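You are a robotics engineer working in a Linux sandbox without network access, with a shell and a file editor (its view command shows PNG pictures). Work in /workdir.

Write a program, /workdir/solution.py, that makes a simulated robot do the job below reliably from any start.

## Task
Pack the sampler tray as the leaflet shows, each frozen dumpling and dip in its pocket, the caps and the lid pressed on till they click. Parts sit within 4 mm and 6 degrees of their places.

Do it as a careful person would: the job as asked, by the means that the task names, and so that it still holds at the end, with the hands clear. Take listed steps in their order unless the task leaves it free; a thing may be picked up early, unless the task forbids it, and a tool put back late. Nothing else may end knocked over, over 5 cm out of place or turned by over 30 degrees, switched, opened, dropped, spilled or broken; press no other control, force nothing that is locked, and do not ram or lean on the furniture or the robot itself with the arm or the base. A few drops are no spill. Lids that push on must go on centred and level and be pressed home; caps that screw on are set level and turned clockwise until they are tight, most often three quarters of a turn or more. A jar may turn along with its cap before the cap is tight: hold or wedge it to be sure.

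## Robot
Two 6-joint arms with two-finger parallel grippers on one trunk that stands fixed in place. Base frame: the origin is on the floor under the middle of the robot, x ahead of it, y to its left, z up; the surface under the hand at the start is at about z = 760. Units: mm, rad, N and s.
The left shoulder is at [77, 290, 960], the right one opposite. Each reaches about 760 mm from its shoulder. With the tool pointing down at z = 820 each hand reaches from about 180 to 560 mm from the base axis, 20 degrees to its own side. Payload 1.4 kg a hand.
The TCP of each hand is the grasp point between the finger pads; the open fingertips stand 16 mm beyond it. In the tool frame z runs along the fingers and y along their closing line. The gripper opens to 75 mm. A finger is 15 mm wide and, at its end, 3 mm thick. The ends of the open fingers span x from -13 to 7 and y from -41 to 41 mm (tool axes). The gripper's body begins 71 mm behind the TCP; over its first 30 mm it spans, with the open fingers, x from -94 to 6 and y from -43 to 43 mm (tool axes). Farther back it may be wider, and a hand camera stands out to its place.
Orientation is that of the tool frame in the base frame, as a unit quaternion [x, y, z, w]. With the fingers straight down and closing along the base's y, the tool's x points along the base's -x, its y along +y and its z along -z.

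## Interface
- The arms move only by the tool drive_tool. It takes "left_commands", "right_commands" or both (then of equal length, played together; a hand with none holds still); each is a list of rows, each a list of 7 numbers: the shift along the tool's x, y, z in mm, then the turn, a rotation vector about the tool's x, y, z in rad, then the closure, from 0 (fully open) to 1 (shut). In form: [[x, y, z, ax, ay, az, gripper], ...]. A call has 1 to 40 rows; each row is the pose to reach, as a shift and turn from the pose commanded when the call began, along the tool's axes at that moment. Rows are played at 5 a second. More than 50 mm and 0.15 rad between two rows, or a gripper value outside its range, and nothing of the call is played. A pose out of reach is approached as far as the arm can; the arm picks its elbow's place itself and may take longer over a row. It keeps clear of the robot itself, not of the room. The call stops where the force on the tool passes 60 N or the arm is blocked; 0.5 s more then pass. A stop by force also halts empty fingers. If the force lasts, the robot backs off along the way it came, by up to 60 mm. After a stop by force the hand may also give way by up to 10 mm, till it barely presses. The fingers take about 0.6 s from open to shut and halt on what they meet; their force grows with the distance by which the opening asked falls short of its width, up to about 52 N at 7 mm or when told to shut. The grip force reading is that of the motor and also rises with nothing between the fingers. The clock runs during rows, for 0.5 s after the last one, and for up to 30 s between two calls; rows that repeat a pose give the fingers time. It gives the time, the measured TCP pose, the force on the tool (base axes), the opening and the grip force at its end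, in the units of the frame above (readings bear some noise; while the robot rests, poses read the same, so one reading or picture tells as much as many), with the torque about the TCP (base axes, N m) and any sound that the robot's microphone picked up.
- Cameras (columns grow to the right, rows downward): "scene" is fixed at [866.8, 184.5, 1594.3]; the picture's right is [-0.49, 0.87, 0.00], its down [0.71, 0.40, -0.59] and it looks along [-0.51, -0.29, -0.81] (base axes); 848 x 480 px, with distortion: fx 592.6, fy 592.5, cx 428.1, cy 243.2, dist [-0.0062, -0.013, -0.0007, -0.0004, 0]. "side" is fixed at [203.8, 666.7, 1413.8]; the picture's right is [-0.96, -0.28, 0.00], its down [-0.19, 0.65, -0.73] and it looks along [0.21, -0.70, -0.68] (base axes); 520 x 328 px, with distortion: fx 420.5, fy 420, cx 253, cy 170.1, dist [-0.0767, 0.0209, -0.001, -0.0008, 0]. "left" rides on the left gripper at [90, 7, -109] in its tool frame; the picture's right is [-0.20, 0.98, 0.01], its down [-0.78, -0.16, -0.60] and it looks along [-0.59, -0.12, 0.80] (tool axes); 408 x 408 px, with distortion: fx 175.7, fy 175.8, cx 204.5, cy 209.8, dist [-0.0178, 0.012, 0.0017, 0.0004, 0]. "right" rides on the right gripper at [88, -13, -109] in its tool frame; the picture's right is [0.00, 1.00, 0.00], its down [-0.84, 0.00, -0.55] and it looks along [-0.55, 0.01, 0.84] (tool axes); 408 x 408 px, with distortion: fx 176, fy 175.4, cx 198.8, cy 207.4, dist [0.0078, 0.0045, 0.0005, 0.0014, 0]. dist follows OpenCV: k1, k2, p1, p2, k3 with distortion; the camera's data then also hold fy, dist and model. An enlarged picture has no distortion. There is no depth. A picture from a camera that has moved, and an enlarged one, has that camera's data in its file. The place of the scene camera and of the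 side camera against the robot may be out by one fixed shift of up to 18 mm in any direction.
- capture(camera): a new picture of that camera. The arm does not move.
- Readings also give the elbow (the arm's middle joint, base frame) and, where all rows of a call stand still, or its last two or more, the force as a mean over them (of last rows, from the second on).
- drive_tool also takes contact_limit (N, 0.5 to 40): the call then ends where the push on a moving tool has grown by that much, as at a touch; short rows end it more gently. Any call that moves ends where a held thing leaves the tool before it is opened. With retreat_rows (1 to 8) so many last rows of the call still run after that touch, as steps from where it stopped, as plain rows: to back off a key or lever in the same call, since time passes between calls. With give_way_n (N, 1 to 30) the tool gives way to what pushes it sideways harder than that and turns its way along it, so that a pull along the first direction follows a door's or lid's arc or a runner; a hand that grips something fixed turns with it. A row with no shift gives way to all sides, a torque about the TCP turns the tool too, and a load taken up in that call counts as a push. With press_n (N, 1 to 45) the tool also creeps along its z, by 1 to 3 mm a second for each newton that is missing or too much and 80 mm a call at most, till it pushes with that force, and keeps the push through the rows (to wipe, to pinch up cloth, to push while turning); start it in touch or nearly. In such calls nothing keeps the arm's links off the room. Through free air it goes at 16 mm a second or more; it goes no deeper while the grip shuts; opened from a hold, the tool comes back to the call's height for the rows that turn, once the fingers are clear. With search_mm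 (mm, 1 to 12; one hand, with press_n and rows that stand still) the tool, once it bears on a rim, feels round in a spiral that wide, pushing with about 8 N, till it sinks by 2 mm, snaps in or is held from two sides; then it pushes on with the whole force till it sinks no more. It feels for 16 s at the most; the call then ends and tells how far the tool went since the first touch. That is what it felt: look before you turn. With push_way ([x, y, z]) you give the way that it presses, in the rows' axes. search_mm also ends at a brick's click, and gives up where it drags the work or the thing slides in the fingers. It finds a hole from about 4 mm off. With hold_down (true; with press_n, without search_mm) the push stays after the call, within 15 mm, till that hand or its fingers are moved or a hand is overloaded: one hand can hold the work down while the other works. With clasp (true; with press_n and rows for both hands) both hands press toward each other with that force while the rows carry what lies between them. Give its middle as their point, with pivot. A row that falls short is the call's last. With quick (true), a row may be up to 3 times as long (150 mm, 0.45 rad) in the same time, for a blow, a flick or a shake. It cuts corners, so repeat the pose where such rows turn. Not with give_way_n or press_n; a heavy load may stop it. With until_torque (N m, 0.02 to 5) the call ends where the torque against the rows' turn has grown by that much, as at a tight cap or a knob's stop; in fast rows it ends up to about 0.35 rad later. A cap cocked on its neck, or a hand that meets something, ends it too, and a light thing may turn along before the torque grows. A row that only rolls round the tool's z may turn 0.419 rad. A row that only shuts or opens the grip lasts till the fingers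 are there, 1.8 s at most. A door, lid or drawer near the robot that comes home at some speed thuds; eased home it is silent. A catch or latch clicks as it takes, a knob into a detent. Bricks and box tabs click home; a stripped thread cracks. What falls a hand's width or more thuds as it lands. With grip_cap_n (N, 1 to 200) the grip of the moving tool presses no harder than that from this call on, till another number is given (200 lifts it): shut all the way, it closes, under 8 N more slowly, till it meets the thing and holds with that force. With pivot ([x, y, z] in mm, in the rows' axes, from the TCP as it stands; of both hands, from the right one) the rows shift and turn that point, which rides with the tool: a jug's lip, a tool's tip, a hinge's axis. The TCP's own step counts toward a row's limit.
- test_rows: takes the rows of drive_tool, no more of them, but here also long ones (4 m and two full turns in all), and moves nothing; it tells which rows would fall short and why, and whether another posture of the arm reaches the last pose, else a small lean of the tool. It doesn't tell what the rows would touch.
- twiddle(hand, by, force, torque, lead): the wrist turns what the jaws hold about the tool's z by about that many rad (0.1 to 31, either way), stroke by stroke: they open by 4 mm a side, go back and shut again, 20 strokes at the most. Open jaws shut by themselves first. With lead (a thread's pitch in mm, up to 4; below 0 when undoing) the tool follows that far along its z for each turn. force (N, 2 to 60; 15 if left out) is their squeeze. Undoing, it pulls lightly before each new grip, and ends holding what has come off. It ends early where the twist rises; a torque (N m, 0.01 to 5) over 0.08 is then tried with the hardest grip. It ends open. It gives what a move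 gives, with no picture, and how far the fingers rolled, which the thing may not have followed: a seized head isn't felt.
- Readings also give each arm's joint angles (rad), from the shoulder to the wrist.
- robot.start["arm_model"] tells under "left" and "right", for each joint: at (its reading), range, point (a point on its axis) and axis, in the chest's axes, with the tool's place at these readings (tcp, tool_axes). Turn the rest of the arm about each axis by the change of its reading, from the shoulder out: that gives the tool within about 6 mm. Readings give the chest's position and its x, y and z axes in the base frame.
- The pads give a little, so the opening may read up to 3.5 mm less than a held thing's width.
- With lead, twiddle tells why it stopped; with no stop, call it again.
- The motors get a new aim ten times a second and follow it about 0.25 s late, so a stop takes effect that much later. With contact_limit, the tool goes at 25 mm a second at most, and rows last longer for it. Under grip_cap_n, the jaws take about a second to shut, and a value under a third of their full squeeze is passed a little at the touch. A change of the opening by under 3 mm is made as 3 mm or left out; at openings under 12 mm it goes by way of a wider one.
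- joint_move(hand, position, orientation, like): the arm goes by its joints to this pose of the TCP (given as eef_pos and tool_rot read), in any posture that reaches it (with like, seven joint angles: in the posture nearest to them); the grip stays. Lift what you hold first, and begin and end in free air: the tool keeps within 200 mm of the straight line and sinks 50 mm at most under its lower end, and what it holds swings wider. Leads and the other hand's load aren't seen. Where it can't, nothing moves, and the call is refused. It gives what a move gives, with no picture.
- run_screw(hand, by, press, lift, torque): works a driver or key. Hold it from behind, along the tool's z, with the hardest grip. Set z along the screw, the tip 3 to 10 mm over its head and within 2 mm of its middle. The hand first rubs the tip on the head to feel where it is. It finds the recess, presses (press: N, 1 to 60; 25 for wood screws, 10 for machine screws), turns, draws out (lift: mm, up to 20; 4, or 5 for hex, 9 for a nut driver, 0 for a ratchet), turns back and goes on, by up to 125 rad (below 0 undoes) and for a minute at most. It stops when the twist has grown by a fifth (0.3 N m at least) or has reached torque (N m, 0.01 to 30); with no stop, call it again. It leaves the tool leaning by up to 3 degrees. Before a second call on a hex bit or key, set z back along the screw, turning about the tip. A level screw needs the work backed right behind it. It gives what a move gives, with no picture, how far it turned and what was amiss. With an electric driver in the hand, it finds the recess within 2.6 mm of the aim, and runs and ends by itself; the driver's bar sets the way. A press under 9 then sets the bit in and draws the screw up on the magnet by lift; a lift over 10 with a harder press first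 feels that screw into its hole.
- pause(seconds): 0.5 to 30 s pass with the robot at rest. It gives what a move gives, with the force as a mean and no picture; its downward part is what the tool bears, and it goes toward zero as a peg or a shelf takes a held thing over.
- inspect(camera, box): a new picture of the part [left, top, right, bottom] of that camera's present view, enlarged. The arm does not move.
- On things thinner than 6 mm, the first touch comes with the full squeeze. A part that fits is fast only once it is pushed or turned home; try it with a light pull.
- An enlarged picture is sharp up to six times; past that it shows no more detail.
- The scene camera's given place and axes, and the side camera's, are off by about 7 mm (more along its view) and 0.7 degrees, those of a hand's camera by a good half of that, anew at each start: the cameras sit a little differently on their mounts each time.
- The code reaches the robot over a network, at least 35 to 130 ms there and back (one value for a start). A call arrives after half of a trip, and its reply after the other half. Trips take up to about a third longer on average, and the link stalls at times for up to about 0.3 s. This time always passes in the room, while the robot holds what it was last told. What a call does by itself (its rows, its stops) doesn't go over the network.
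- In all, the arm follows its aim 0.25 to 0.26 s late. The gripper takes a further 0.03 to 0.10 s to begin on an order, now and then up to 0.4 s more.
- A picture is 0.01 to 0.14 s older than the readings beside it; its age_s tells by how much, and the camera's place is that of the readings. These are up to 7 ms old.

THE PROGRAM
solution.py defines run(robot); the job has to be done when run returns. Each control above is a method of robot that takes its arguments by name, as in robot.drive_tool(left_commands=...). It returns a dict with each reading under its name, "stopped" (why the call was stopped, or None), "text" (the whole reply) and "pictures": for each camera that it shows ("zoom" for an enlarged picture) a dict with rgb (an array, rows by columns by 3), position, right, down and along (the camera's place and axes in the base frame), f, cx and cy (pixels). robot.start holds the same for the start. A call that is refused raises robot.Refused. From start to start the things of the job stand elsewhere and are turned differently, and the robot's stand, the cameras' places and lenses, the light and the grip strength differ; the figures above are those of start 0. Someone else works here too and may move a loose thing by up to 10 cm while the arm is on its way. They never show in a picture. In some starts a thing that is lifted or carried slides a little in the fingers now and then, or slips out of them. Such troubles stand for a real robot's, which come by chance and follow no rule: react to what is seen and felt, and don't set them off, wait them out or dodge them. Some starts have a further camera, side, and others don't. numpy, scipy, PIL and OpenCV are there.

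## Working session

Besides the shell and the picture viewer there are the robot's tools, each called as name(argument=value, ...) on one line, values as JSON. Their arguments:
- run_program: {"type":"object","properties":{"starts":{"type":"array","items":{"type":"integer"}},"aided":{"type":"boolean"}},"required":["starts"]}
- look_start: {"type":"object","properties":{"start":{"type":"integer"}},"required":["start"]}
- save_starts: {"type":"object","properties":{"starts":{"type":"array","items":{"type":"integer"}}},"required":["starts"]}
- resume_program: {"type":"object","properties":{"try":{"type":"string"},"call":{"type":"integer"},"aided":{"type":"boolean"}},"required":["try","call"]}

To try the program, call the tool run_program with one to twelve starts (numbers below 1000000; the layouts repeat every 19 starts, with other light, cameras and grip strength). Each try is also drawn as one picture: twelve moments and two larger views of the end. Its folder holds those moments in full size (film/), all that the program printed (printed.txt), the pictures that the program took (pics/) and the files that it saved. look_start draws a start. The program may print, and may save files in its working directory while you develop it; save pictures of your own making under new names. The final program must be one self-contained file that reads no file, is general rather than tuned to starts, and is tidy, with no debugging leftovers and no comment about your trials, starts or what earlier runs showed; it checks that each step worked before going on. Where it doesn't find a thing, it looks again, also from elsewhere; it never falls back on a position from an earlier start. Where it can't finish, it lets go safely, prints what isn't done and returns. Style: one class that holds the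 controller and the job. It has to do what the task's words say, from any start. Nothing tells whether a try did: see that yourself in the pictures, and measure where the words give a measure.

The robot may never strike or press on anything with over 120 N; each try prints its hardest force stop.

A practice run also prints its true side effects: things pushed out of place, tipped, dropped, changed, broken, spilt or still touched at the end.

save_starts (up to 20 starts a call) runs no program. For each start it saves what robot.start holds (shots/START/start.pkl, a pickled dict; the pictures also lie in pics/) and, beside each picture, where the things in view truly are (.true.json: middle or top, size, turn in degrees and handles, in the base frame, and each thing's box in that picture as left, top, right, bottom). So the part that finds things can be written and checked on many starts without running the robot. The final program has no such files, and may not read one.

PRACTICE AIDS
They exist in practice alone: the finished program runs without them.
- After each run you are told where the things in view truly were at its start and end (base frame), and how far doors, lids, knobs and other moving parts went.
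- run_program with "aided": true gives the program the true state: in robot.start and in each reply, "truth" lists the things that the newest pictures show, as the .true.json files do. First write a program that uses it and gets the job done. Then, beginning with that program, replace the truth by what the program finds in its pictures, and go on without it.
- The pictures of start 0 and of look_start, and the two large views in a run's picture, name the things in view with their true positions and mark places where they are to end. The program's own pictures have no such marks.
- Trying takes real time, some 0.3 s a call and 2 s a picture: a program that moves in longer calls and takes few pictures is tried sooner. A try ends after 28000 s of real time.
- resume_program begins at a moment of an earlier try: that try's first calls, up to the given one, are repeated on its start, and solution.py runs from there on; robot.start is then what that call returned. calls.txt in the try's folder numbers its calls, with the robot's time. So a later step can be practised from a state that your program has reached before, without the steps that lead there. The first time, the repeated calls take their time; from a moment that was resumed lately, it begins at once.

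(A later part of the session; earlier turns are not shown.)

```bash
cd /workdir && wc -l src/* && cat src/a_head.py src/b_shapes.py
```

```text
  225 src/a_head.py
  119 src/b_shapes.py
  376 src/c_sight.py
  213 src/d_parts.py
  245 src/e_motion.py
  317 src/f_job.py
 1495 total
"""Pack the dumpling sampler tray as its leaflet shows.

The arms' readings are some degrees off, so the program first calibrates both arms and their
cameras against the edges of the sampler tray. Every part is then found by its outline, looked
at again just before it is gripped, measured in the hand, set down and checked where it lies.
Units are mm, rad, N and s; poses are 4 x 4 matrices.
"""
from itertools import product
from types import SimpleNamespace

import cv2
import numpy as np
from numpy.lib.stride_tricks import sliding_window_view
from scipy.linalg import block_diag
from scipy.spatial import Delaunay
from scipy.spatial.transform import Rotation

DEG = np.pi / 180
SIDE = {"left": 1.0, "right": -1.0}
OTHER = {"left": "right", "right": "left"}
JOINT_MIN = np.array([-1.4, -1.46, 0.55, -1.47, 0.6, -1.99])
JOINT_MAX = np.array([1.4, 1.99, 2.9, 1.47, 2.55, 1.99])
JOINT_STIFFNESS = np.array([80, 80, 80, 10, 10, 10]) * 1000.0
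DEAD_BAND = np.array([0.25, 0.78, 0.65, 0.52, 0.52, 0.42]) * DEG
JOINT_JERK = np.array([0.04, 0.06, 0.12, 0.06, 0.06, 0.06]) * DEG
FINGERS_DOWN = np.diag([-1.0, 1.0, -1.0, 1.0])
WRIST_TO_TCP = np.array([-43.96, 0.0, -166.3])
LINK_MASSES = [(1, (0, 0, 132), 1.4), (2, (130, 0, 50), 1.0), (3, (0, 0, -50), 0.45),
               (4, (0, 0, -10), 0.4), (5, (0, 0, -80), 0.6)]

# The calibration state: the tray's x, y, top z, yaw and scale, then for each arm six joint
# offsets, sags and backlashes, the step of its camera on the bracket and the shift of its shoulder.
ARM_STATE = {"left": slice(5, 32), "right": slice(32, 59)}

# The sampler tray at scale 1, from the middle of its top; +x is the end with the round pockets.
LONG_POCKETS = [(x, y) for y in (43.9, 0.0, -43.9) for x in (-85.05, -23.58, 37.89)]
ROUND_POCKETS = [(93.55, 31.2), (93.55, -31.2)]
POCKET_DEPTH, LEDGE_DEPTH, TRAY_HEIGHT = 6.5, 7.3, 11.7
CAP_SEAT, LID_SEAT = 15.0, -6.0
STEEL_FLOOR = 4.0
CELL = 80
PATIENCE = 9
SURE, LIKELY = 0.7, 0.5

# The leaflet's layout, leftward and upward from the foot of its panel FROM ABOVE: three dark figures and its border,
# the icons of the four steps that fill the tray, the two pots as seen from their icon, and the panel's middle.
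LEAFLET_LEAN = 30 * DEG
LEAFLET_FIGURES = [[(54.2, 76.0), (54.2, 11.2), (-54.2, 11.2), (-54.2, 76.0)],
                   [(169.8, 74.0), (180.6, 28.0), (85.4, 12.0), (74.2, 58.8)],
                   [(291.8, 232.8), (303.0, 191.2), (217.8, 176.4), (207.0, 218.8)],
                   [(327.4, 284.8), (-71.0, 284.8), (-71.0, 0.0), (327.4, 0.0)]]
STEP_ICONS = np.array([(74.0, 247.8), (-53.0, 247.8), (201.4, 163.8), (74.0, 163.8)])
DRAWN_POTS = np.array([(51.4, -28.6), (55.4, -46.2)])
PLAN_MIDDLE, PLAN_SCALE = np.array([0.0, 43.6]), np.array([-0.436, 0.44])

# Hue (degrees) and saturation of the things' colours.
COLOURS = {"white": (40, 0.06), "green": (93, 0.4), "purple": (285, 0.3),
           "red": (6, 0.8), "yellow": (48, 0.7), "teal": (178, 0.5)}


def shift(x=0.0, y=0.0, z=0.0):
    """A pure translation; arrays give a stack of poses."""
    place = np.stack(np.broadcast_arrays(x, y, z), -1)
    pose = np.tile(np.eye(4), place.shape[:-1] + (1, 1))
    pose[..., :3, 3] = place
    return pose


def turn(axis, angle):
    """A pure rotation about axis 0, 1 or 2; an array gives a stack of poses."""
    i, j = (axis + 1) % 3, (axis + 2) % 3
    pose = np.zeros(np.shape(angle) + (4, 4))
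    pose[..., axis, axis] = pose[..., 3, 3] = 1
    pose[..., i, i] = pose[..., j, j] = np.cos(angle)
    pose[..., j, i] = np.sin(angle)
    pose[..., i, j] = -pose[..., j, i]
    return pose


def nudge(step):
    """The pose for a step: a shift and a rotation vector."""
    pose = shift(*step[:3])
    pose[:3, :3] = cv2.Rodrigues(np.array(step[3:], float))[0]
    return pose


def step_between(start, end):
    """The step, in the axes of start, that leads from one pose to another."""
    move = np.linalg.solve(start, end)
    return np.r_[move[:3, 3], Rotation.from_matrix(move[:3, :3]).as_rotvec()]


def carry(pose, points):
    """Points given in a pose's frame, in the outer frame; a stack of poses gives a stack of point sets."""
    return np.asarray(points, float) @ np.swapaxes(pose[..., :3, :3], -1, -2) + (pose[:3, 3] if pose.ndim == 2 else pose[:, None, :3, 3])


def heading(pose):
    return np.arctan2(pose[1, 0], pose[0, 0])


def unit(vectors):
    return vectors / (np.linalg.norm(vectors, axis=-1, keepdims=True) + 1e-9)


def slopes(function, at, size=1e-5):
    """The Jacobian of a vector function by differences."""
    base = function(at)
    return np.array([function(at + size * e) - base for e in np.eye(len(at))]).T / size


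def link_poses(hand, q):
    """The frames of the six links and, last, of the tool."""
    side = SIDE[hand]
    frames = [shift(60, 300 * side, 960) @ turn(2, -side * q[0])]
    for link in (shift(20) @ turn(1, q[1]),
                 shift(z=264) @ turn(1, q[2] - np.pi / 2),
                 shift(245, 0, 60) @ turn(1, q[3] - np.pi / 2),
                 shift(z=-74.04) @ turn(0, side * (q[4] - np.pi / 2)),
                 turn(2, side * q[5]),
                 shift(*WRIST_TO_TCP) @ FINGERS_DOWN):
        frames.append(frames[-1] @ link)
    return frames


def joints_for(hand, tool):
    """Joint angles for a tool pose or a stack of them; NaN where the arm is too short."""
    side = SIDE[hand]
    palm = tool @ FINGERS_DOWN
    wrist = tool[..., :3, 3] - palm[..., :3, :3] @ WRIST_TO_TCP - (60, 300 * side, 960)
    swing = np.arctan2(wrist[..., 1], wrist[..., 0])
    local = turn(2, -swing) @ palm
    pitch = np.arctan2(local[..., 0, 2], local[..., 2, 2])
    lean = np.arcsin(np.clip(-local[..., 1, 2], -1, 1))
    roll = np.arctan2(local[..., 1, 0], local[..., 1, 1])
    out = np.hypot(wrist[..., 0], wrist[..., 1]) - 20 + 74.04 * np.sin(pitch)
    up = wrist[..., 2] + 74.04 * np.cos(pitch)
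    fore = np.hypot(245, 60)
    cosine = (out ** 2 + up ** 2 - 264 ** 2 - fore ** 2) / (2 * 264 * fore)
    bend = np.arccos(np.where(np.abs(cosine) <= 1, cosine, np.nan))
    lift = np.arctan2(out, up) - np.arctan2(fore * np.sin(bend), 264 + fore * cosine)
    elbow = bend + np.arctan2(60, 245)
    return np.stack([-side * swing, lift, elbow, pitch - lift - elbow + np.pi,
                     np.pi / 2 + side * lean, side * roll], -1)


def joint_axes(hand, frames):
    side = SIDE[hand]
    return np.array([sign * frame[:3, axis] for frame, axis, sign
                     in zip(frames, (2, 1, 1, 1, 0, 2), (-side, 1, 1, 1, side, side))])


def arm_jacobian(hand, q):
    """How the tool steps, in its own axes, for a turn of each joint."""
    *frames, tool = link_poses(hand, q)
    axes = joint_axes(hand, frames)
    levers = tool[:3, 3] - np.array(frames)[:, :3, 3]
    return np.c_[np.cross(axes, levers) @ tool[:3, :3], axes @ tool[:3, :3]].T


def weight_torques(hand, q):
    """The torques (N m) that the arm's own weight puts on its joints."""
    frames = link_poses(hand, q)[:6]
    axes, torques = joint_axes(hand, frames), np.zeros(6)
    for link, middle, mass in LINK_MASSES:
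        levers = carry(frames[link], middle) - np.array(frames)[:, :3, 3]
        about = (np.cross(levers, (0, 0, -9.81e-3 * mass)) * axes).sum(1)
        torques[:link + 1] += about[:link + 1]
    return torques


def hand_pose(place, yaw, pitch=0.0, lean=0.0):
    """A tool pose whose camera looks along yaw; pitch tips the fingers that way."""
    return shift(*place) @ turn(2, yaw) @ turn(0, lean) @ turn(1, -pitch) @ FINGERS_DOWN


def rounded_box(half_x, half_y, radius, spacing):
    """Points on a rounded rectangle at z = 0, with their outward normals."""
    points, normals = [], []
    arc = int(np.ceil(radius * np.pi / 2 / spacing))
    inner = np.array([half_x - radius, half_y - radius, 0])
    for angle in (np.arange(4 * arc) + 0.5) * np.pi / 2 / max(arc, 1):
        normals.append(np.array([np.cos(angle), np.sin(angle), 0]))
        points.append(np.sign(normals[-1]) * inner + radius * normals[-1])
    for axis, sign in product((0, 1), (1, -1)):
        count = int(2 * inner[1 - axis] / spacing + 0.5)
        for along in (2 * np.arange(count) + 1) / max(count, 1) - 1:
            normals.append(sign * np.eye(3)[axis])
            points.append(normals[-1] * (inner + radius) + along * inner * np.eye(3)[1 - axis])
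    return np.array(points), np.array(normals)


def corners(xs, ys, zs):
    return np.array(list(product(xs, ys, zs)), float)


def project(view, points):
    """Pixels of base-frame points in a view."""
    local = (np.asarray(points, float) - view.eye[:3, 3]) @ view.eye[:3, :3]
    return view.f * local[..., :2] / np.maximum(local[..., 2:], 1) + view.centre


def cast(view, pixels, height):
    """Where the rays through pixels meet a level plane."""
    flat = (pixels - view.centre) / view.f
    rays = np.c_[flat, np.ones(len(flat))] @ view.eye[:3, :3].T
    return view.eye[:3, 3] + rays * (height - view.eye[2, 3]) / np.minimum(rays[:, 2:], -0.01)


def sample(image, pixels):
    """Interpolated image values at an array of pixels; zero outside."""
    grid = pixels.astype(np.float32).reshape(len(pixels), -1, 2)
    return cv2.remap(image, grid, None, cv2.INTER_LINEAR).reshape(pixels.shape[:-1] + image.shape[2:])


def blur(image, size):
    return cv2.GaussianBlur(image, (0, 0), size)


def either_way(vectors):
    """Plane vectors extended so that their dot product is also high when they point opposite ways."""
    x, y = np.moveaxis(vectors, -1, 0)
    return np.stack([0.6 * x, 0.6 * y, x * x - y * y, 2 * x * y], -1)


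def tray_edges():
    """Points and tangents of the tray's edges, their walls' normals and the view they need."""
    edges = []

    def add(ring, middle, z, wall, darker, slant=0.12):
        points, normals = ring
        edges.append(np.c_[points + (*middle, z), darker * np.cross((0, 0, 1), normals),
                           wall * normals, np.full(len(points), slant)])

    for ring, middles in ((rounded_box(27.7, 14.85, 8.85, 7), LONG_POCKETS),
                          (rounded_box(17.55, 17.55, 17.55, 5), ROUND_POCKETS)):
        for middle in middles:
            add(ring, middle, 0, -1, -1)
            add(ring, middle, -POCKET_DEPTH, -1, 1)
    top, foot = rounded_box(121.1, 70.3, 0, 8), rounded_box(125.5, 74.8, 0, 8)
    add(top, (0, 0), 0, 1, 1)
    add(top, (0, 0), 0, -1, -1, 0.8)
    add(top, (0, 0), -LEDGE_DEPTH, 1, -1)
    add(foot, (0, 0), -LEDGE_DEPTH, 1, 1)
    add(foot, (0, 0), -TRAY_HEIGHT, 1, -1)
    return np.split(np.vstack(edges), (3, 6, 9), axis=1)


def hand_blocks(gap):
    """Convex blocks that make up the gripper, in the tool frame; the fingertips come first."""
    def section(side, back, front, thick, z):
        return corners((back, front), side * (gap / 2 + np.array([0, thick])), [z])

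    tip, middle, root = (-7, 5.5, 3, 16), (-28, 6, 7.6, -12), (-68, 6, 28, -71)
    blocks = [np.r_[section(side, *low), section(side, *high)]
              for low, high in ((tip, middle), (middle, root)) for side in (1, -1)]
    return blocks + [corners((-94, 8), (-65, 65), (-67, -101))]


def hand_points(gap):
    """Points all over the fingers, and over the rest of the hand with its camera and its wrist."""
    blocks = hand_blocks(gap) + [corners((68, 105), (-28, 28), (-88, -128)), corners((-140, -10), (-35, 35), (-135, -200))]
    filled = [np.unique(((block + block[:, None]) / 2).reshape(-1, 3), axis=0) for block in blocks]
    return np.vstack(filled[:2]), np.vstack(filled[2:])


def silhouette(cloud, eye, count=60):
    """Points and tangents along the outline of a convex cloud, as seen from a place."""
    rays = cloud - eye
    ahead = unit(rays.mean(0))
    across = unit(np.cross(ahead, np.eye(3)[np.argmin(np.abs(ahead))]))
    flat = rays @ np.c_[across, np.cross(ahead, across)] / (rays @ ahead)[:, None]
    hull = cv2.convexHull(flat.astype(np.float32), clockwise=True, returnPoints=False).ravel()
    hull = np.r_[hull, hull[0]]
    run = np.r_[0, np.cumsum(np.linalg.norm(np.diff(flat[hull], axis=0), axis=1))]
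    at = np.interp((np.arange(count) + 0.5) * run[-1] / count, run, np.arange(len(hull)))
    start, end = cloud[hull[at.astype(int)]], cloud[hull[at.astype(int) + 1]]
    return start + (at % 1)[:, None] * (end - start), end - start


def lathe(rings, squareness=2.0):
    """A cloud of level ovals, each given as height, half length and half width."""
    circle = np.c_[np.cos(np.arange(40) * 9 * DEG), np.sin(np.arange(40) * 9 * DEG)]
    oval = np.sign(circle) * np.abs(circle) ** (2 / squareness)
    return np.vstack([np.c_[oval * halves, np.full(40, z)] for z, *halves in rings])


def dumpling_cloud():
    levels = np.sin(np.linspace(0, 1.45, 8))
    belly = [(13.5 * (1 - u), *np.array([26.15, 14.0]) * (1 - u ** 3) ** (1 / 3)) for u in levels]
    crest = [(13.5 + 16.9 * u, 26.15 * (1 - u * u) ** 0.5, 14.0 * (1 - u * u) ** 1.7) for u in levels[1:]]
    return lathe(belly + crest, 1.85)


def on_leaflet(spots):
    """Spots on the leaning sheet as points in the leaflet's level frame."""
    return carry(turn(1, LEAFLET_LEAN), np.c_[np.zeros(len(spots)), spots])


def line_outline(lines):
    """An outline that runs along chains of corners and is the same from everywhere."""
    points, tangents = [], []
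    for ends in lines:
        for start, end in zip(ends, ends[1:]):
            for point in np.linspace(start, end, 5 + int(1.2 * np.linalg.norm(end - start) ** 0.5))[1:-1]:
                points.append(point)
                tangents.append(start - end)
    return lambda eye: (np.array(points), np.array(tangents))


def leaflet_outline(figures):
    return line_outline(on_leaflet(figure + figure[:1]) for figure in figures)


def part_kind(size, **traits):
    """A kind of part, with points round its foot and round its top."""
    ring = rounded_box(*size[:2], size[1] if size[1] < 30 else 1, max(size[1] / 2, 12))[0]
    return SimpleNamespace(size=size, body=np.r_[ring, ring + (0, 0, size[2])], **traits)


TRAY_EDGES = tray_edges()

# The corners of an open finger's outline in its hand's camera, in the tool frame.
FINGER = np.array([(6, 51.8, -28), (6, 45.05, -11.85), (5.7, 40.2, 16), (4.85, 37.8, 16), (-7.3, 37.8, 15.8), (-29.9, 37.8, -15)])
FINGERS = [FINGER, FINGER[::-1] * (1, -1, 1)]

# The robot's plate and the feet of its arms, with the margin that it keeps from them: pose, half sizes and height.
ROBOT_BODY = [(shift(), (165, 450, 855))] + [(shift(60, 300 * side), (64, 60, 1000)) for side in SIDE.values()]

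# For each kind of part at scale 1, from the middle of its foot: the cloud whose outline shows, half its length and
# width and its height, the turns that leave it the same, the height at which it is gripped, the lowest height of a
# fingertip, its width there for each turn of the hand, the squeeze that it gets and how far it sinks into its seat.
DUMPLING = part_kind(name="dumpling", cloud=dumpling_cloud(), size=(26.3, 13.6, 30.3), turns=2,
                           waist=13.5, low=8.8, widths={0: 27.0}, squeeze=6, sink=6.5)
POT = part_kind(name="pot", cloud=lathe([(0, 14), (1.4, 16.9), (20, 16.9), (26, 15.45), (27.2, 14.3)]),
                      size=(16.7, 16.7, 27.3), turns=18, waist=17.0, low=11.0, widths={0: 33.2}, squeeze=12, sink=6.5)
CAP = part_kind(name="cap", cloud=lathe([(9.6, 18.7)]), size=(18.7, 18.7, 10.3), turns=18,
                      waist=7.0, low=2.5, widths={0: 37.2}, squeeze=10, sink=7.0)
LID = part_kind(name="lid", cloud=(corners((-26.8, 26.8), (-5.5, 5.5), (43, 60.4))[:, None]
                                         + 2 * unit(corners(*[(-1, 0, 1)] * 3))).reshape(-1, 3),
                      size=(124.6, 74.0, 62.4), turns=2, waist=54.0, low=45.5, widths={0: 15.2, 90: 57.5}, squeeze=30,
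                      sink=7.3)
```

```bash
cd /workdir && cat src/c_sight.py
```

```text
class Packer:
    """The controller and the job."""

    def __init__(self, robot):
        self.robot = robot
        self.random, self.clicks, self.setbacks = np.random.default_rng(0), 0, 0
        self.lenses = {name: self.as_view(picture) for name, picture in robot.start["pictures"].items()}
        self.arms = {hand: SimpleNamespace(q=None, way=np.zeros(6), closure=0.0, load=None) for hand in SIDE}
        self.take_readings(robot.start)
        for hand, arm in self.arms.items():
            arm.aim, arm.lags = link_poses(hand, arm.q)[-1], np.array([-DEAD_BAND, DEAD_BAND])
            arm.mount = np.linalg.solve(arm.aim, self.lenses[hand].eye)
        self.state = np.r_[500, -120, 772, 0, 1, np.zeros(54)]
        joints = np.array([0.8, 0.8, 0.8, 3.5, 2, 4] + [0.01, 0.08, 0.15, 0.6, 0.6, 0.01] + [0.12] * 6) * DEG
        errors = np.diag(np.r_[joints, [3.5] * 3, [0.4 * DEG] * 3, 2, 4, 2])
        errors[24:, 3] = 14, 0, -2.7  # the TCP is read far better than the wrist's pitch
        self.spread = block_diag(np.diag([300, 300, 12, 3, 0.03]) ** 2, errors @ errors.T, errors @ errors.T)
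        self.prior, self.sightings = (self.state, self.spread), []
        self.things, self.slots, self.leaflet, self.busy = [], [], shift(5000), "right"
        self.steel, self.worktop, self.last_seen = None, None, self.state[:3]

    def take_readings(self, reply):
        """Note where the arms are; the finely read TCP sharpens the coarsely read joints."""
        self.reply = reply
        self.clicks += any(sound in str(reply.get("heard")) for sound in ("snap", "click"))
        weights = np.array([10, 10, 10, 1000, 1000, 1000])
        for hand, arm in self.arms.items():
            q = np.delete(reply[hand + "_joint angles"], 2)
            read = nudge(np.r_[reply[hand + "_eef_pos"], Rotation.from_quat(reply[hand + "_tool_rot"]).as_rotvec()])
            miss = step_between(link_poses(hand, q)[-1], read) * weights
            rates = arm_jacobian(hand, q) * weights[:, None]
            q = q + np.linalg.solve(rates.T @ rates + 2500 ** 2 * np.eye(6), rates.T @ miss)
            if arm.q is not None:
                arm.way = np.clip(arm.way + (q - arm.q) / 0.0025, -1, 1)
            arm.q, arm.gap = q, reply[hand + "_finger_gap"]
            if arm.load:
                arm.load.pose = self.true_tool(hand) @ arm.hold

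    # Calibration

    def true_tool(self, hand, q=None, way=None, state=None, torques=None):
        """Where the tool really is at these joint readings (by default, at the present ones)."""
        if q is None:
            q, way = self.arms[hand].q, self.arms[hand].way
        errors = (self.state if state is None else state)[ARM_STATE[hand]]
        torques = weight_torques(hand, q) if torques is None else torques
        return shift(*errors[24:]) @ link_poses(hand, q + errors[:6] + errors[6:12] * torques + errors[12:18] * way)[-1]

    def true_mount(self, hand, state):
        return nudge(state[ARM_STATE[hand]][18:24]) @ self.arms[hand].mount

    def tray_pose(self, state=None):
        state = self.state if state is None else state
        return shift(*state[:3]) @ turn(2, state[3])

    @property
    def scale(self):
        return self.state[4]

    @property
    def table(self):
        return self.state[2] - TRAY_HEIGHT * self.scale

    def tray_miss(self, view, seen, scale):
        """The step from the tray as seen in a view's axes to the tray as calibrated, and its Jacobian."""
        torques = weight_torques(view.hand, view.q)

        def miss(state):
            eye = self.true_tool(view.hand, view.q, view.way, state, torques) @ self.true_mount(view.hand, state)
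            expected = np.linalg.solve(eye, self.tray_pose(state))
            expected[:3, 3] *= scale / state[4]
            return step_between(seen, expected)

        used = np.eye(len(self.state))[np.r_[0:5, ARM_STATE[view.hand]]]
        return miss(self.state), slopes(lambda step: miss(self.state + step @ used), np.zeros(len(used))) @ used

    @staticmethod
    def wobble(rates):
        """The spread of a sighting that no calibration explains."""
        arm = np.r_[np.array([0.04, 0.04, 0.05, 0.1, 0.1, 0.1]) * DEG, np.zeros(12), [0.2] * 3, np.zeros(6)]
        return rates * np.r_[np.zeros(5), arm, arm] ** 2 @ rates.T

    def calibrate(self):
        """Fit the state to the sightings of the tray."""
        mean, spread = self.prior
        for _ in range(5):
            stiffness = np.linalg.inv(spread)
            pull = stiffness @ (self.state - mean)
            for sighting in self.sightings:
                miss, rates = self.tray_miss(sighting, sighting.seen, sighting.scale)
                soften = rates.T @ np.linalg.inv(np.eye(6) + sighting.fit.stiffness @ self.wobble(rates))
                stiffness += soften @ sighting.fit.stiffness @ rates
                pull += soften @ (sighting.fit.stiffness @ miss + sighting.fit.pull)
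            self.spread = np.linalg.inv(stiffness)
            self.state = self.state - self.spread @ pull
            if pull @ self.spread @ pull < 1:
                break

    def loosen_tray(self, distance):
        """Keep what is calibrated, but allow that the tray has since moved by about this much."""
        self.spread = self.spread + np.diag(np.r_[1, 1, 0, 0.006, np.zeros(55)] * distance) ** 2
        self.prior, self.sightings = (self.state, self.spread), []

    # Pictures

    @staticmethod
    def as_view(picture):
        eye = shift(*picture["position"])
        eye[:3, :3] = Rotation.from_matrix(np.c_[picture["right"], picture["down"], picture["along"]]).as_matrix()
        return SimpleNamespace(rgb=blur(np.float32(picture["rgb"]), 0.7), eye=eye, f=picture["f"], hand=None,
                               centre=np.array([picture["cx"], picture["cy"]]), guides={})

    def lens(self, camera):
        """The whole field of a camera from where it is now."""
        lens = self.lenses[camera]
        if camera in SIDE:
            lens.eye = self.true_tool(camera) @ self.true_mount(camera, self.state)
        return lens

    def look(self, camera, points, margin=8):
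        """An enlarged picture of the part of a camera's field that holds these points."""
        lens = self.lens(camera)
        size = np.array(lens.rgb.shape[1::-1])
        limit = size * (1, 0.7 if camera in SIDE else 1)
        pixels = project(lens, points)
        low = np.clip(pixels.min(0) - margin, 0, limit - 70)
        high = np.clip(pixels.max(0) + margin, low + 70, limit)
        reply = self.robot.inspect(camera=camera, box=[int(edge) for edge in (*low, *high)])
        return self.develop(camera, reply["pictures"]["zoom"])

    def develop(self, camera, picture):
        view = self.as_view(picture)
        view.clear = np.ones(view.rgb.shape[:2], np.float32)
        view.tints = self.tints(view.rgb, self.neutral(view.rgb, self.neutral(self.lenses[camera].rgb)))
        if camera in SIDE:
            arm = self.arms[camera]
            view.hand, view.q, view.way, view.eye = camera, arm.q, arm.way, self.lens(camera).eye
            view = self.without(view, [carry(self.true_tool(camera), block) for block in hand_blocks(arm.gap)])
        return view

    @staticmethod
    def without(view, clouds):
        """The view with everything behind these convex clouds blanked."""
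        clear = view.clear.copy()
        for cloud in clouds:
            hull = cv2.convexHull(np.int32(np.clip(project(view, cloud), -9000, 9000)))
            cv2.fillConvexPoly(clear, hull, 0)
            cv2.polylines(clear, [hull], True, 0, int(2 + view.f / 70))
        return SimpleNamespace(**{**vars(view), "clear": clear})

    @staticmethod
    def tints(rgb, neutral):
        """Colours as points in a plane: the direction is the hue, the length the saturation."""
        balanced = rgb / np.float32(neutral)
        return balanced @ np.float32([[1, 0], [-0.5, 0.866], [-0.5, -0.866]]) / (balanced.mean(-1, keepdims=True) + 8)

    def neutral(self, rgb, guess=None):
        """The colour that grey has in a picture."""
        colours = rgb[::4, ::4].reshape(-1, 3)
        usable = (colours.min(1) > 30) & (colours.max(1) < 245)
        if guess is not None:
            usable &= np.linalg.norm(self.tints(colours, guess), axis=1) < 0.22
        colours = np.r_[colours[usable], [np.ones(3) if guess is None else guess]]
        return np.median(colours / colours.mean(1, keepdims=True), axis=0)

    @staticmethod
    def guide(view, colour):
        """A picture of how much each pixel is of a colour; it falls across a thing's outline."""
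        if colour not in view.guides:
            bright = np.log(view.rgb.mean(2) + 8)
            if colour == "grey":
                guide = bright
            else:
                hue, strength = COLOURS[colour]
                along, across = np.moveaxis(view.tints @ np.float32(turn(2, hue * DEG)[:2, :2]), -1, 0)
                if colour == "white":
                    guide = 4 * np.clip(along, -0.1, 0.12) + 0.7 * bright - 3 * np.clip(np.hypot(along, across) - 0.2, 0, 0.3)
                else:
                    guide = 1.5 * np.tanh(np.maximum(along - np.abs(across), 0) / strength)
            view.guides[colour] = guide
        return view.guides[colour]

    # Finding outlines

    def tray_outline(self, eye):
        """The tray's edges and the outlines of the packed parts, as far as they don't hide each other."""
        points, tangents, walls, slants = TRAY_EDGES
        rays = eye - points * self.scale
        facing = ((rays * walls).sum(1) > slants[:, 0] * rays[:, 2]) & (not self.covered())
        rings = [silhouette(np.maximum(carry(slot.lies, slot.kind.cloud * self.scale), (-np.inf, -np.inf, -1)), eye, 24)
                 for slot in self.slots if slot.lies is not None and slot.kind is not LID]
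        points, tangents = np.hstack([(points[facing] * self.scale, tangents[facing])] + rings)
        covers = np.r_[np.zeros(facing.sum()), np.full(24 * len(rings), -1)]
        for ring, along in rings:
            covers += ((points - eye) @ unit(np.cross(ring - eye, along)).T).max(1) < 1.5
        return points[covers < 1], tangents[covers < 1]

    def covered(self):
        """Whether the clear lid is over the tray; the packed parts show through it, the tray's edges hardly."""
        return any(part.kind is LID and np.linalg.norm(part.pose[:2, 3] - self.state[:2]) < 60 for part in self.everything())

    def tray_points(self):
        return carry(self.tray_pose(), corners(np.linspace(-125, 125, 7), np.linspace(-75, 75, 5), [0]) * self.scale)

    def tray_silhouette(self, eye):
        points, tangents = silhouette(corners((-125, 125), (-74, 74), (-3, -TRAY_HEIGHT)) * self.scale, eye)
        return points, -tangents

    @staticmethod
    def draw(view, outline, pose):
        """An outline's points, their pixels, and the directions in which the guide should fall there."""
        local = np.linalg.solve(view.eye, pose)
        eye = -local[:3, 3] @ local[:3, :3]
        points, tangents = outline(eye)
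        normals = unit(np.cross(points - eye, tangents) @ local[:2, :3].T)
        return points, project(view, carry(pose, points)), normals

    def hunt(self, view, colour, outline, poses, height, span, grain):
        """Slide the outlines of nearby poses over the table; returns (score, pose) of the best places."""
        drawn = []
        for pose in poses:
            _, pixels, normals = self.draw(view, outline, pose)
            spots = cast(view, np.r_[project(view, [pose[:3, 3]]), pixels], height)[:, :2]
            along = cast(view, pixels + normals[:, ::-1] * (1, -1), height)[:, :2] - spots[1:]
            drawn.append((np.int32(np.round((spots[1:] - spots[0]) / grain)), unit(along[:, ::-1] * (1, -1))))
        steps, radius = int(span / grain), min(max(np.abs(spots).max() for spots, _ in drawn), 100)
        ticks = np.arange(-steps - radius, steps + radius + 1) * grain
        middle = cast(view, project(view, [poses[0][:3, 3]]), height)[0]
        grid = project(view, middle + np.stack(np.broadcast_arrays(ticks[:, None], ticks, 0), -1))
        detail = 0.4 * grain * view.f / np.linalg.norm(middle - view.eye[:3, 3])
        fall = -np.stack(np.gradient(sample(blur(self.guide(view, colour), detail), grid)), -1)
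        fall *= cv2.erode(np.float32(sample(view.clear, grid) > 0.99), np.ones((3, 3)))[..., None]
        fall = fall / (np.linalg.norm(fall, axis=2, keepdims=True) + (0.015 if colour == "white" else 0.05))
        if colour == "white":
            fall, drawn = either_way(fall), [(spots, either_way(normals)) for spots, normals in drawn]
        fall = blur(fall, 0.7)
        windows = sliding_window_view(fall, (2 * steps + 1,) * 2, axis=(0, 1))
        scores = np.array([np.tensordot(np.float32(normals), windows[tuple(np.clip(spots + radius, 0, 2 * radius).T)], 2)
                           / len(spots) for spots, normals in drawn])
        best, found = scores.max(0), []
        for i, j in np.argwhere((best == cv2.dilate(best, np.ones((9, 9)))) & (best > 0.02)):
            pose = poses[scores[:, i, j].argmax()].copy()
            pose[:3, 3] = cast(view, grid[None, i + radius, j + radius], pose[2, 3])[0]
            found.append((best[i, j], pose))
        return found

    @staticmethod
    def pick_apart(found, distance, count):
        """The poses of the best finds that lie at least this far from each other."""
        kept = []
        for _, pose in sorted(found, key=lambda find: -find[0]):
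            if all(np.linalg.norm(pose[:2, 3] - other[:2, 3]) >= distance for other in kept):
                kept.append(pose)
        return kept[:count]

    def trace(self, view, colour, pixels, normals, reach):
        """The likeliest edge within reach along each normal, and how distinct it is (0 to 1)."""
        def fall(values, width):
            return (np.roll(values, width, 1) - np.roll(values, -width, 1))[:, 6:-6]

        offsets = np.arange(-int(2 * reach) - 7, int(2 * reach) + 8) / 2
        lines = pixels[:, None] + offsets[:, None] * normals[:, None]
        lines = lines[:, :, None] + np.array([[-1.5], [0], [1.5]]) * (normals[:, ::-1] * (1, -1))[:, None, None]
        rgb = sample(view.rgb, lines).mean(2)
        change = np.linalg.norm(fall(rgb, 1), axis=2)
        merit = np.clip(fall(sample(self.guide(view, colour), lines).mean(2), 2), 0, 0.45)
        if colour != "grey":
            near, far = fall(np.log(rgb + 8), 2), fall(np.log(rgb + 8), 6)
            sharp = np.clip(6 * (unit(near) * (near - far / 3)).sum(2), 0, 0.2)
            merit = sharp * (1 + 3 * merit)
        before, after = np.roll(change, 1, 1), np.roll(change, -1, 1)
        merit *= (change > before) & (change >= after) & (sample(view.clear, lines).min(2)[:, 6:-6] > 0.99)
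        merit *= np.exp(-0.5 * (offsets[6:-6] / reach) ** 2) * (np.abs(offsets[6:-6]) <= reach)
        best = np.arange(len(pixels)), merit.argmax(1)
        bend = np.maximum(2 * change[best] - before[best] - after[best], 1e-6)
        offset = offsets[6:-6][best[1]] + 0.25 * np.clip((after[best] - before[best]) / bend, -1, 1)
        return pixels + offset[:, None] * normals, np.clip(merit[best] / 0.14, 0, 1) ** 2

    def align(self, view, colour, outline, start, spread, slack):
        """Move a pose, within its spread, till its outline lies on edges no more than slack mm away."""
        step, spring = np.zeros(6), np.linalg.inv(spread)
        fit = SimpleNamespace(pose=start, support=0.0, near=0.0, shown=0.0, surprise=0.0)
        zoom = view.f / np.linalg.norm(start[:3, 3] - view.eye[:3, 3])
        for reach in np.geomspace(max(3, slack * zoom), max(2.5, 1.4 * zoom), 6):
            points, pixels, normals = self.draw(view, outline, fit.pose)
            shown = sample(view.clear, pixels[:, None] + [[-3], [3]] * normals[:, None]).min(1) > 0.99
            if shown.sum() < 12:
                return fit
            points, normals = points[shown], normals[shown]
            edges, weights = self.trace(view, colour, pixels[shown], normals, reach)
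            for _ in range(5):
                fit.pose = start @ nudge(step)
                local = np.linalg.solve(view.eye, fit.pose)
                seen = carry(local, points)
                flat = seen[:, :2] / seen[:, 2:]
                miss = ((view.f * flat + view.centre - edges) * normals).sum(1)
                lever = view.f / seen[:, 2:] * np.c_[normals, -(normals * flat).sum(1)] @ local[:3, :3]
                rates = np.c_[lever, np.cross(points, lever)]
                trusted = rates.T * weights ** 2 / (1 + (5 * miss / reach) ** 2)
                fit.stiffness, fit.pull = trusted @ rates, trusted @ miss
                step = step - np.linalg.solve(fit.stiffness + spring, fit.pull + spring @ step)
        fit.support = np.mean((np.abs(miss) < reach / 2.5) & (weights > 0.3))
        fit.near = np.mean(weights > 0.3)
        fit.shown, fit.surprise = shown.mean(), np.sqrt(step @ spring @ step)
        return fit

    def scatter(self, pose, spread, count):
        """A pose and random ones around it."""
        steps = self.random.standard_normal((count, 6)) @ np.linalg.cholesky(spread).T
        return [pose] + [pose @ nudge(step * (0, 0, 1, 1, 1, 1)) for step in steps]

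    def fit_fingers(self, view, tool):
        """The best fit for the open fingers round the tool's expected pose."""
        spread = np.diag([4, 4, 4] + [0.4 * DEG] * 3) ** 2
        view.clear[:] = 1
        return max((self.align(view, "grey", line_outline(FINGERS), tool @ shift(*step), spread, 6)
                    for step in corners((0, -7, 7), (0, -6, 6), [0])), key=lambda fit: fit.support)

    def tray_spread(self, view):
        """How far the tray may appear in a view from where the calibration expects it."""
        _, rates = self.tray_miss(view, np.linalg.solve(view.eye, self.tray_pose()), self.scale)
        return rates @ self.spread @ rates.T + self.wobble(rates)

    def search_tray(self, view):
        """Look for the tray anywhere in a view; on success the state holds its place."""
        spread = np.diag([15, 15, 15, 3 * DEG, 3 * DEG, 4 * DEG]) ** 2
        height, found, fits = self.state[2], [], []
        for x, y in product(range(340, 700, 120), range(-380, 240, 120)):
            poses = [pose for yaw in np.arange(0, 180, 6) * DEG
                     for pose in self.scatter(shift(x, y, height) @ turn(2, yaw), spread, 3)]
            if sample(view.clear, project(view, carry(poses[0], corners((-60, 60), (-60, 60), [0])))).any():
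                found += self.hunt(view, "grey", self.tray_silhouette, poses, height, 66, 6)
        for rough, flip in product(self.pick_apart(found, 25, 4), (0, np.pi)):
            poses = self.scatter(rough @ turn(2, flip), spread, 100)
            for pose in self.pick_apart(self.hunt(view, "grey", self.tray_outline, poses, height, 25, 2.5), 5, 1):
                fits.append(self.align(view, "grey", self.tray_outline, pose, spread * 4, 6))
        best = max(fits, key=lambda fit: fit.support * (fit.shown > 0.6), default=None)
        if best is None or best.support < 0.7 or best.shown < 0.6:
            return False
        self.state = np.r_[best.pose[:2, 3], height, heading(best.pose), self.state[4:]]
        self.loosen_tray(100)
        self.add_sighting(view, best)
        return True

    def sight_tray(self, view):
        """Fit the tray near its expected place and, if it shows well, calibrate on it."""
        def fit_from(pose):
            fit = self.align(view, "grey", self.tray_outline, pose, spread * 4, 5)
            step = step_between(expected, fit.pose)
            fit.support, fit.surprise = (fit.support + fit.near) / 2, np.sqrt(step @ np.linalg.solve(spread, step))
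            return fit

        expected, spread = self.tray_pose(), self.tray_spread(view)
        view = self.without(view, [carry(thing.pose, (CAP.body if thing.kind is CAP else thing.kind.cloud) * self.scale)
                                   for thing in self.things])
        fits = [fit_from(expected)]
        if fits[0].support < 0.8:
            span = np.clip(3 * np.sqrt(spread[0, 0] + spread[1, 1]), 15, 110)
            found = self.hunt(view, "grey", self.tray_outline, self.scatter(expected, spread * 1.5, 150), self.state[2], span, 2.5)
            fits += [fit_from(pose) for pose in self.pick_apart(found, 5, 3)]
        fit = max(fits, key=lambda fit: fit.support - 0.005 * fit.surprise)
        self.spy_fit("tray", view, self.tray_outline, fit, expected)
        if fit.support < 0.62 or fit.shown < 0.12 or fit.surprise > 6:
            return False
        self.add_sighting(view, fit)
        return True

    def add_sighting(self, view, fit):
        seen = np.linalg.solve(view.eye, fit.pose)
        self.sightings.append(SimpleNamespace(hand=view.hand, q=view.q, way=view.way, seen=seen, scale=self.scale, fit=fit))
        self.calibrate()
        seen = seen.copy()
        seen[:3, 3] *= self.scale / self.sightings[-1].scale
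        view.eye[:] = self.tray_pose() @ np.linalg.inv(seen)
```

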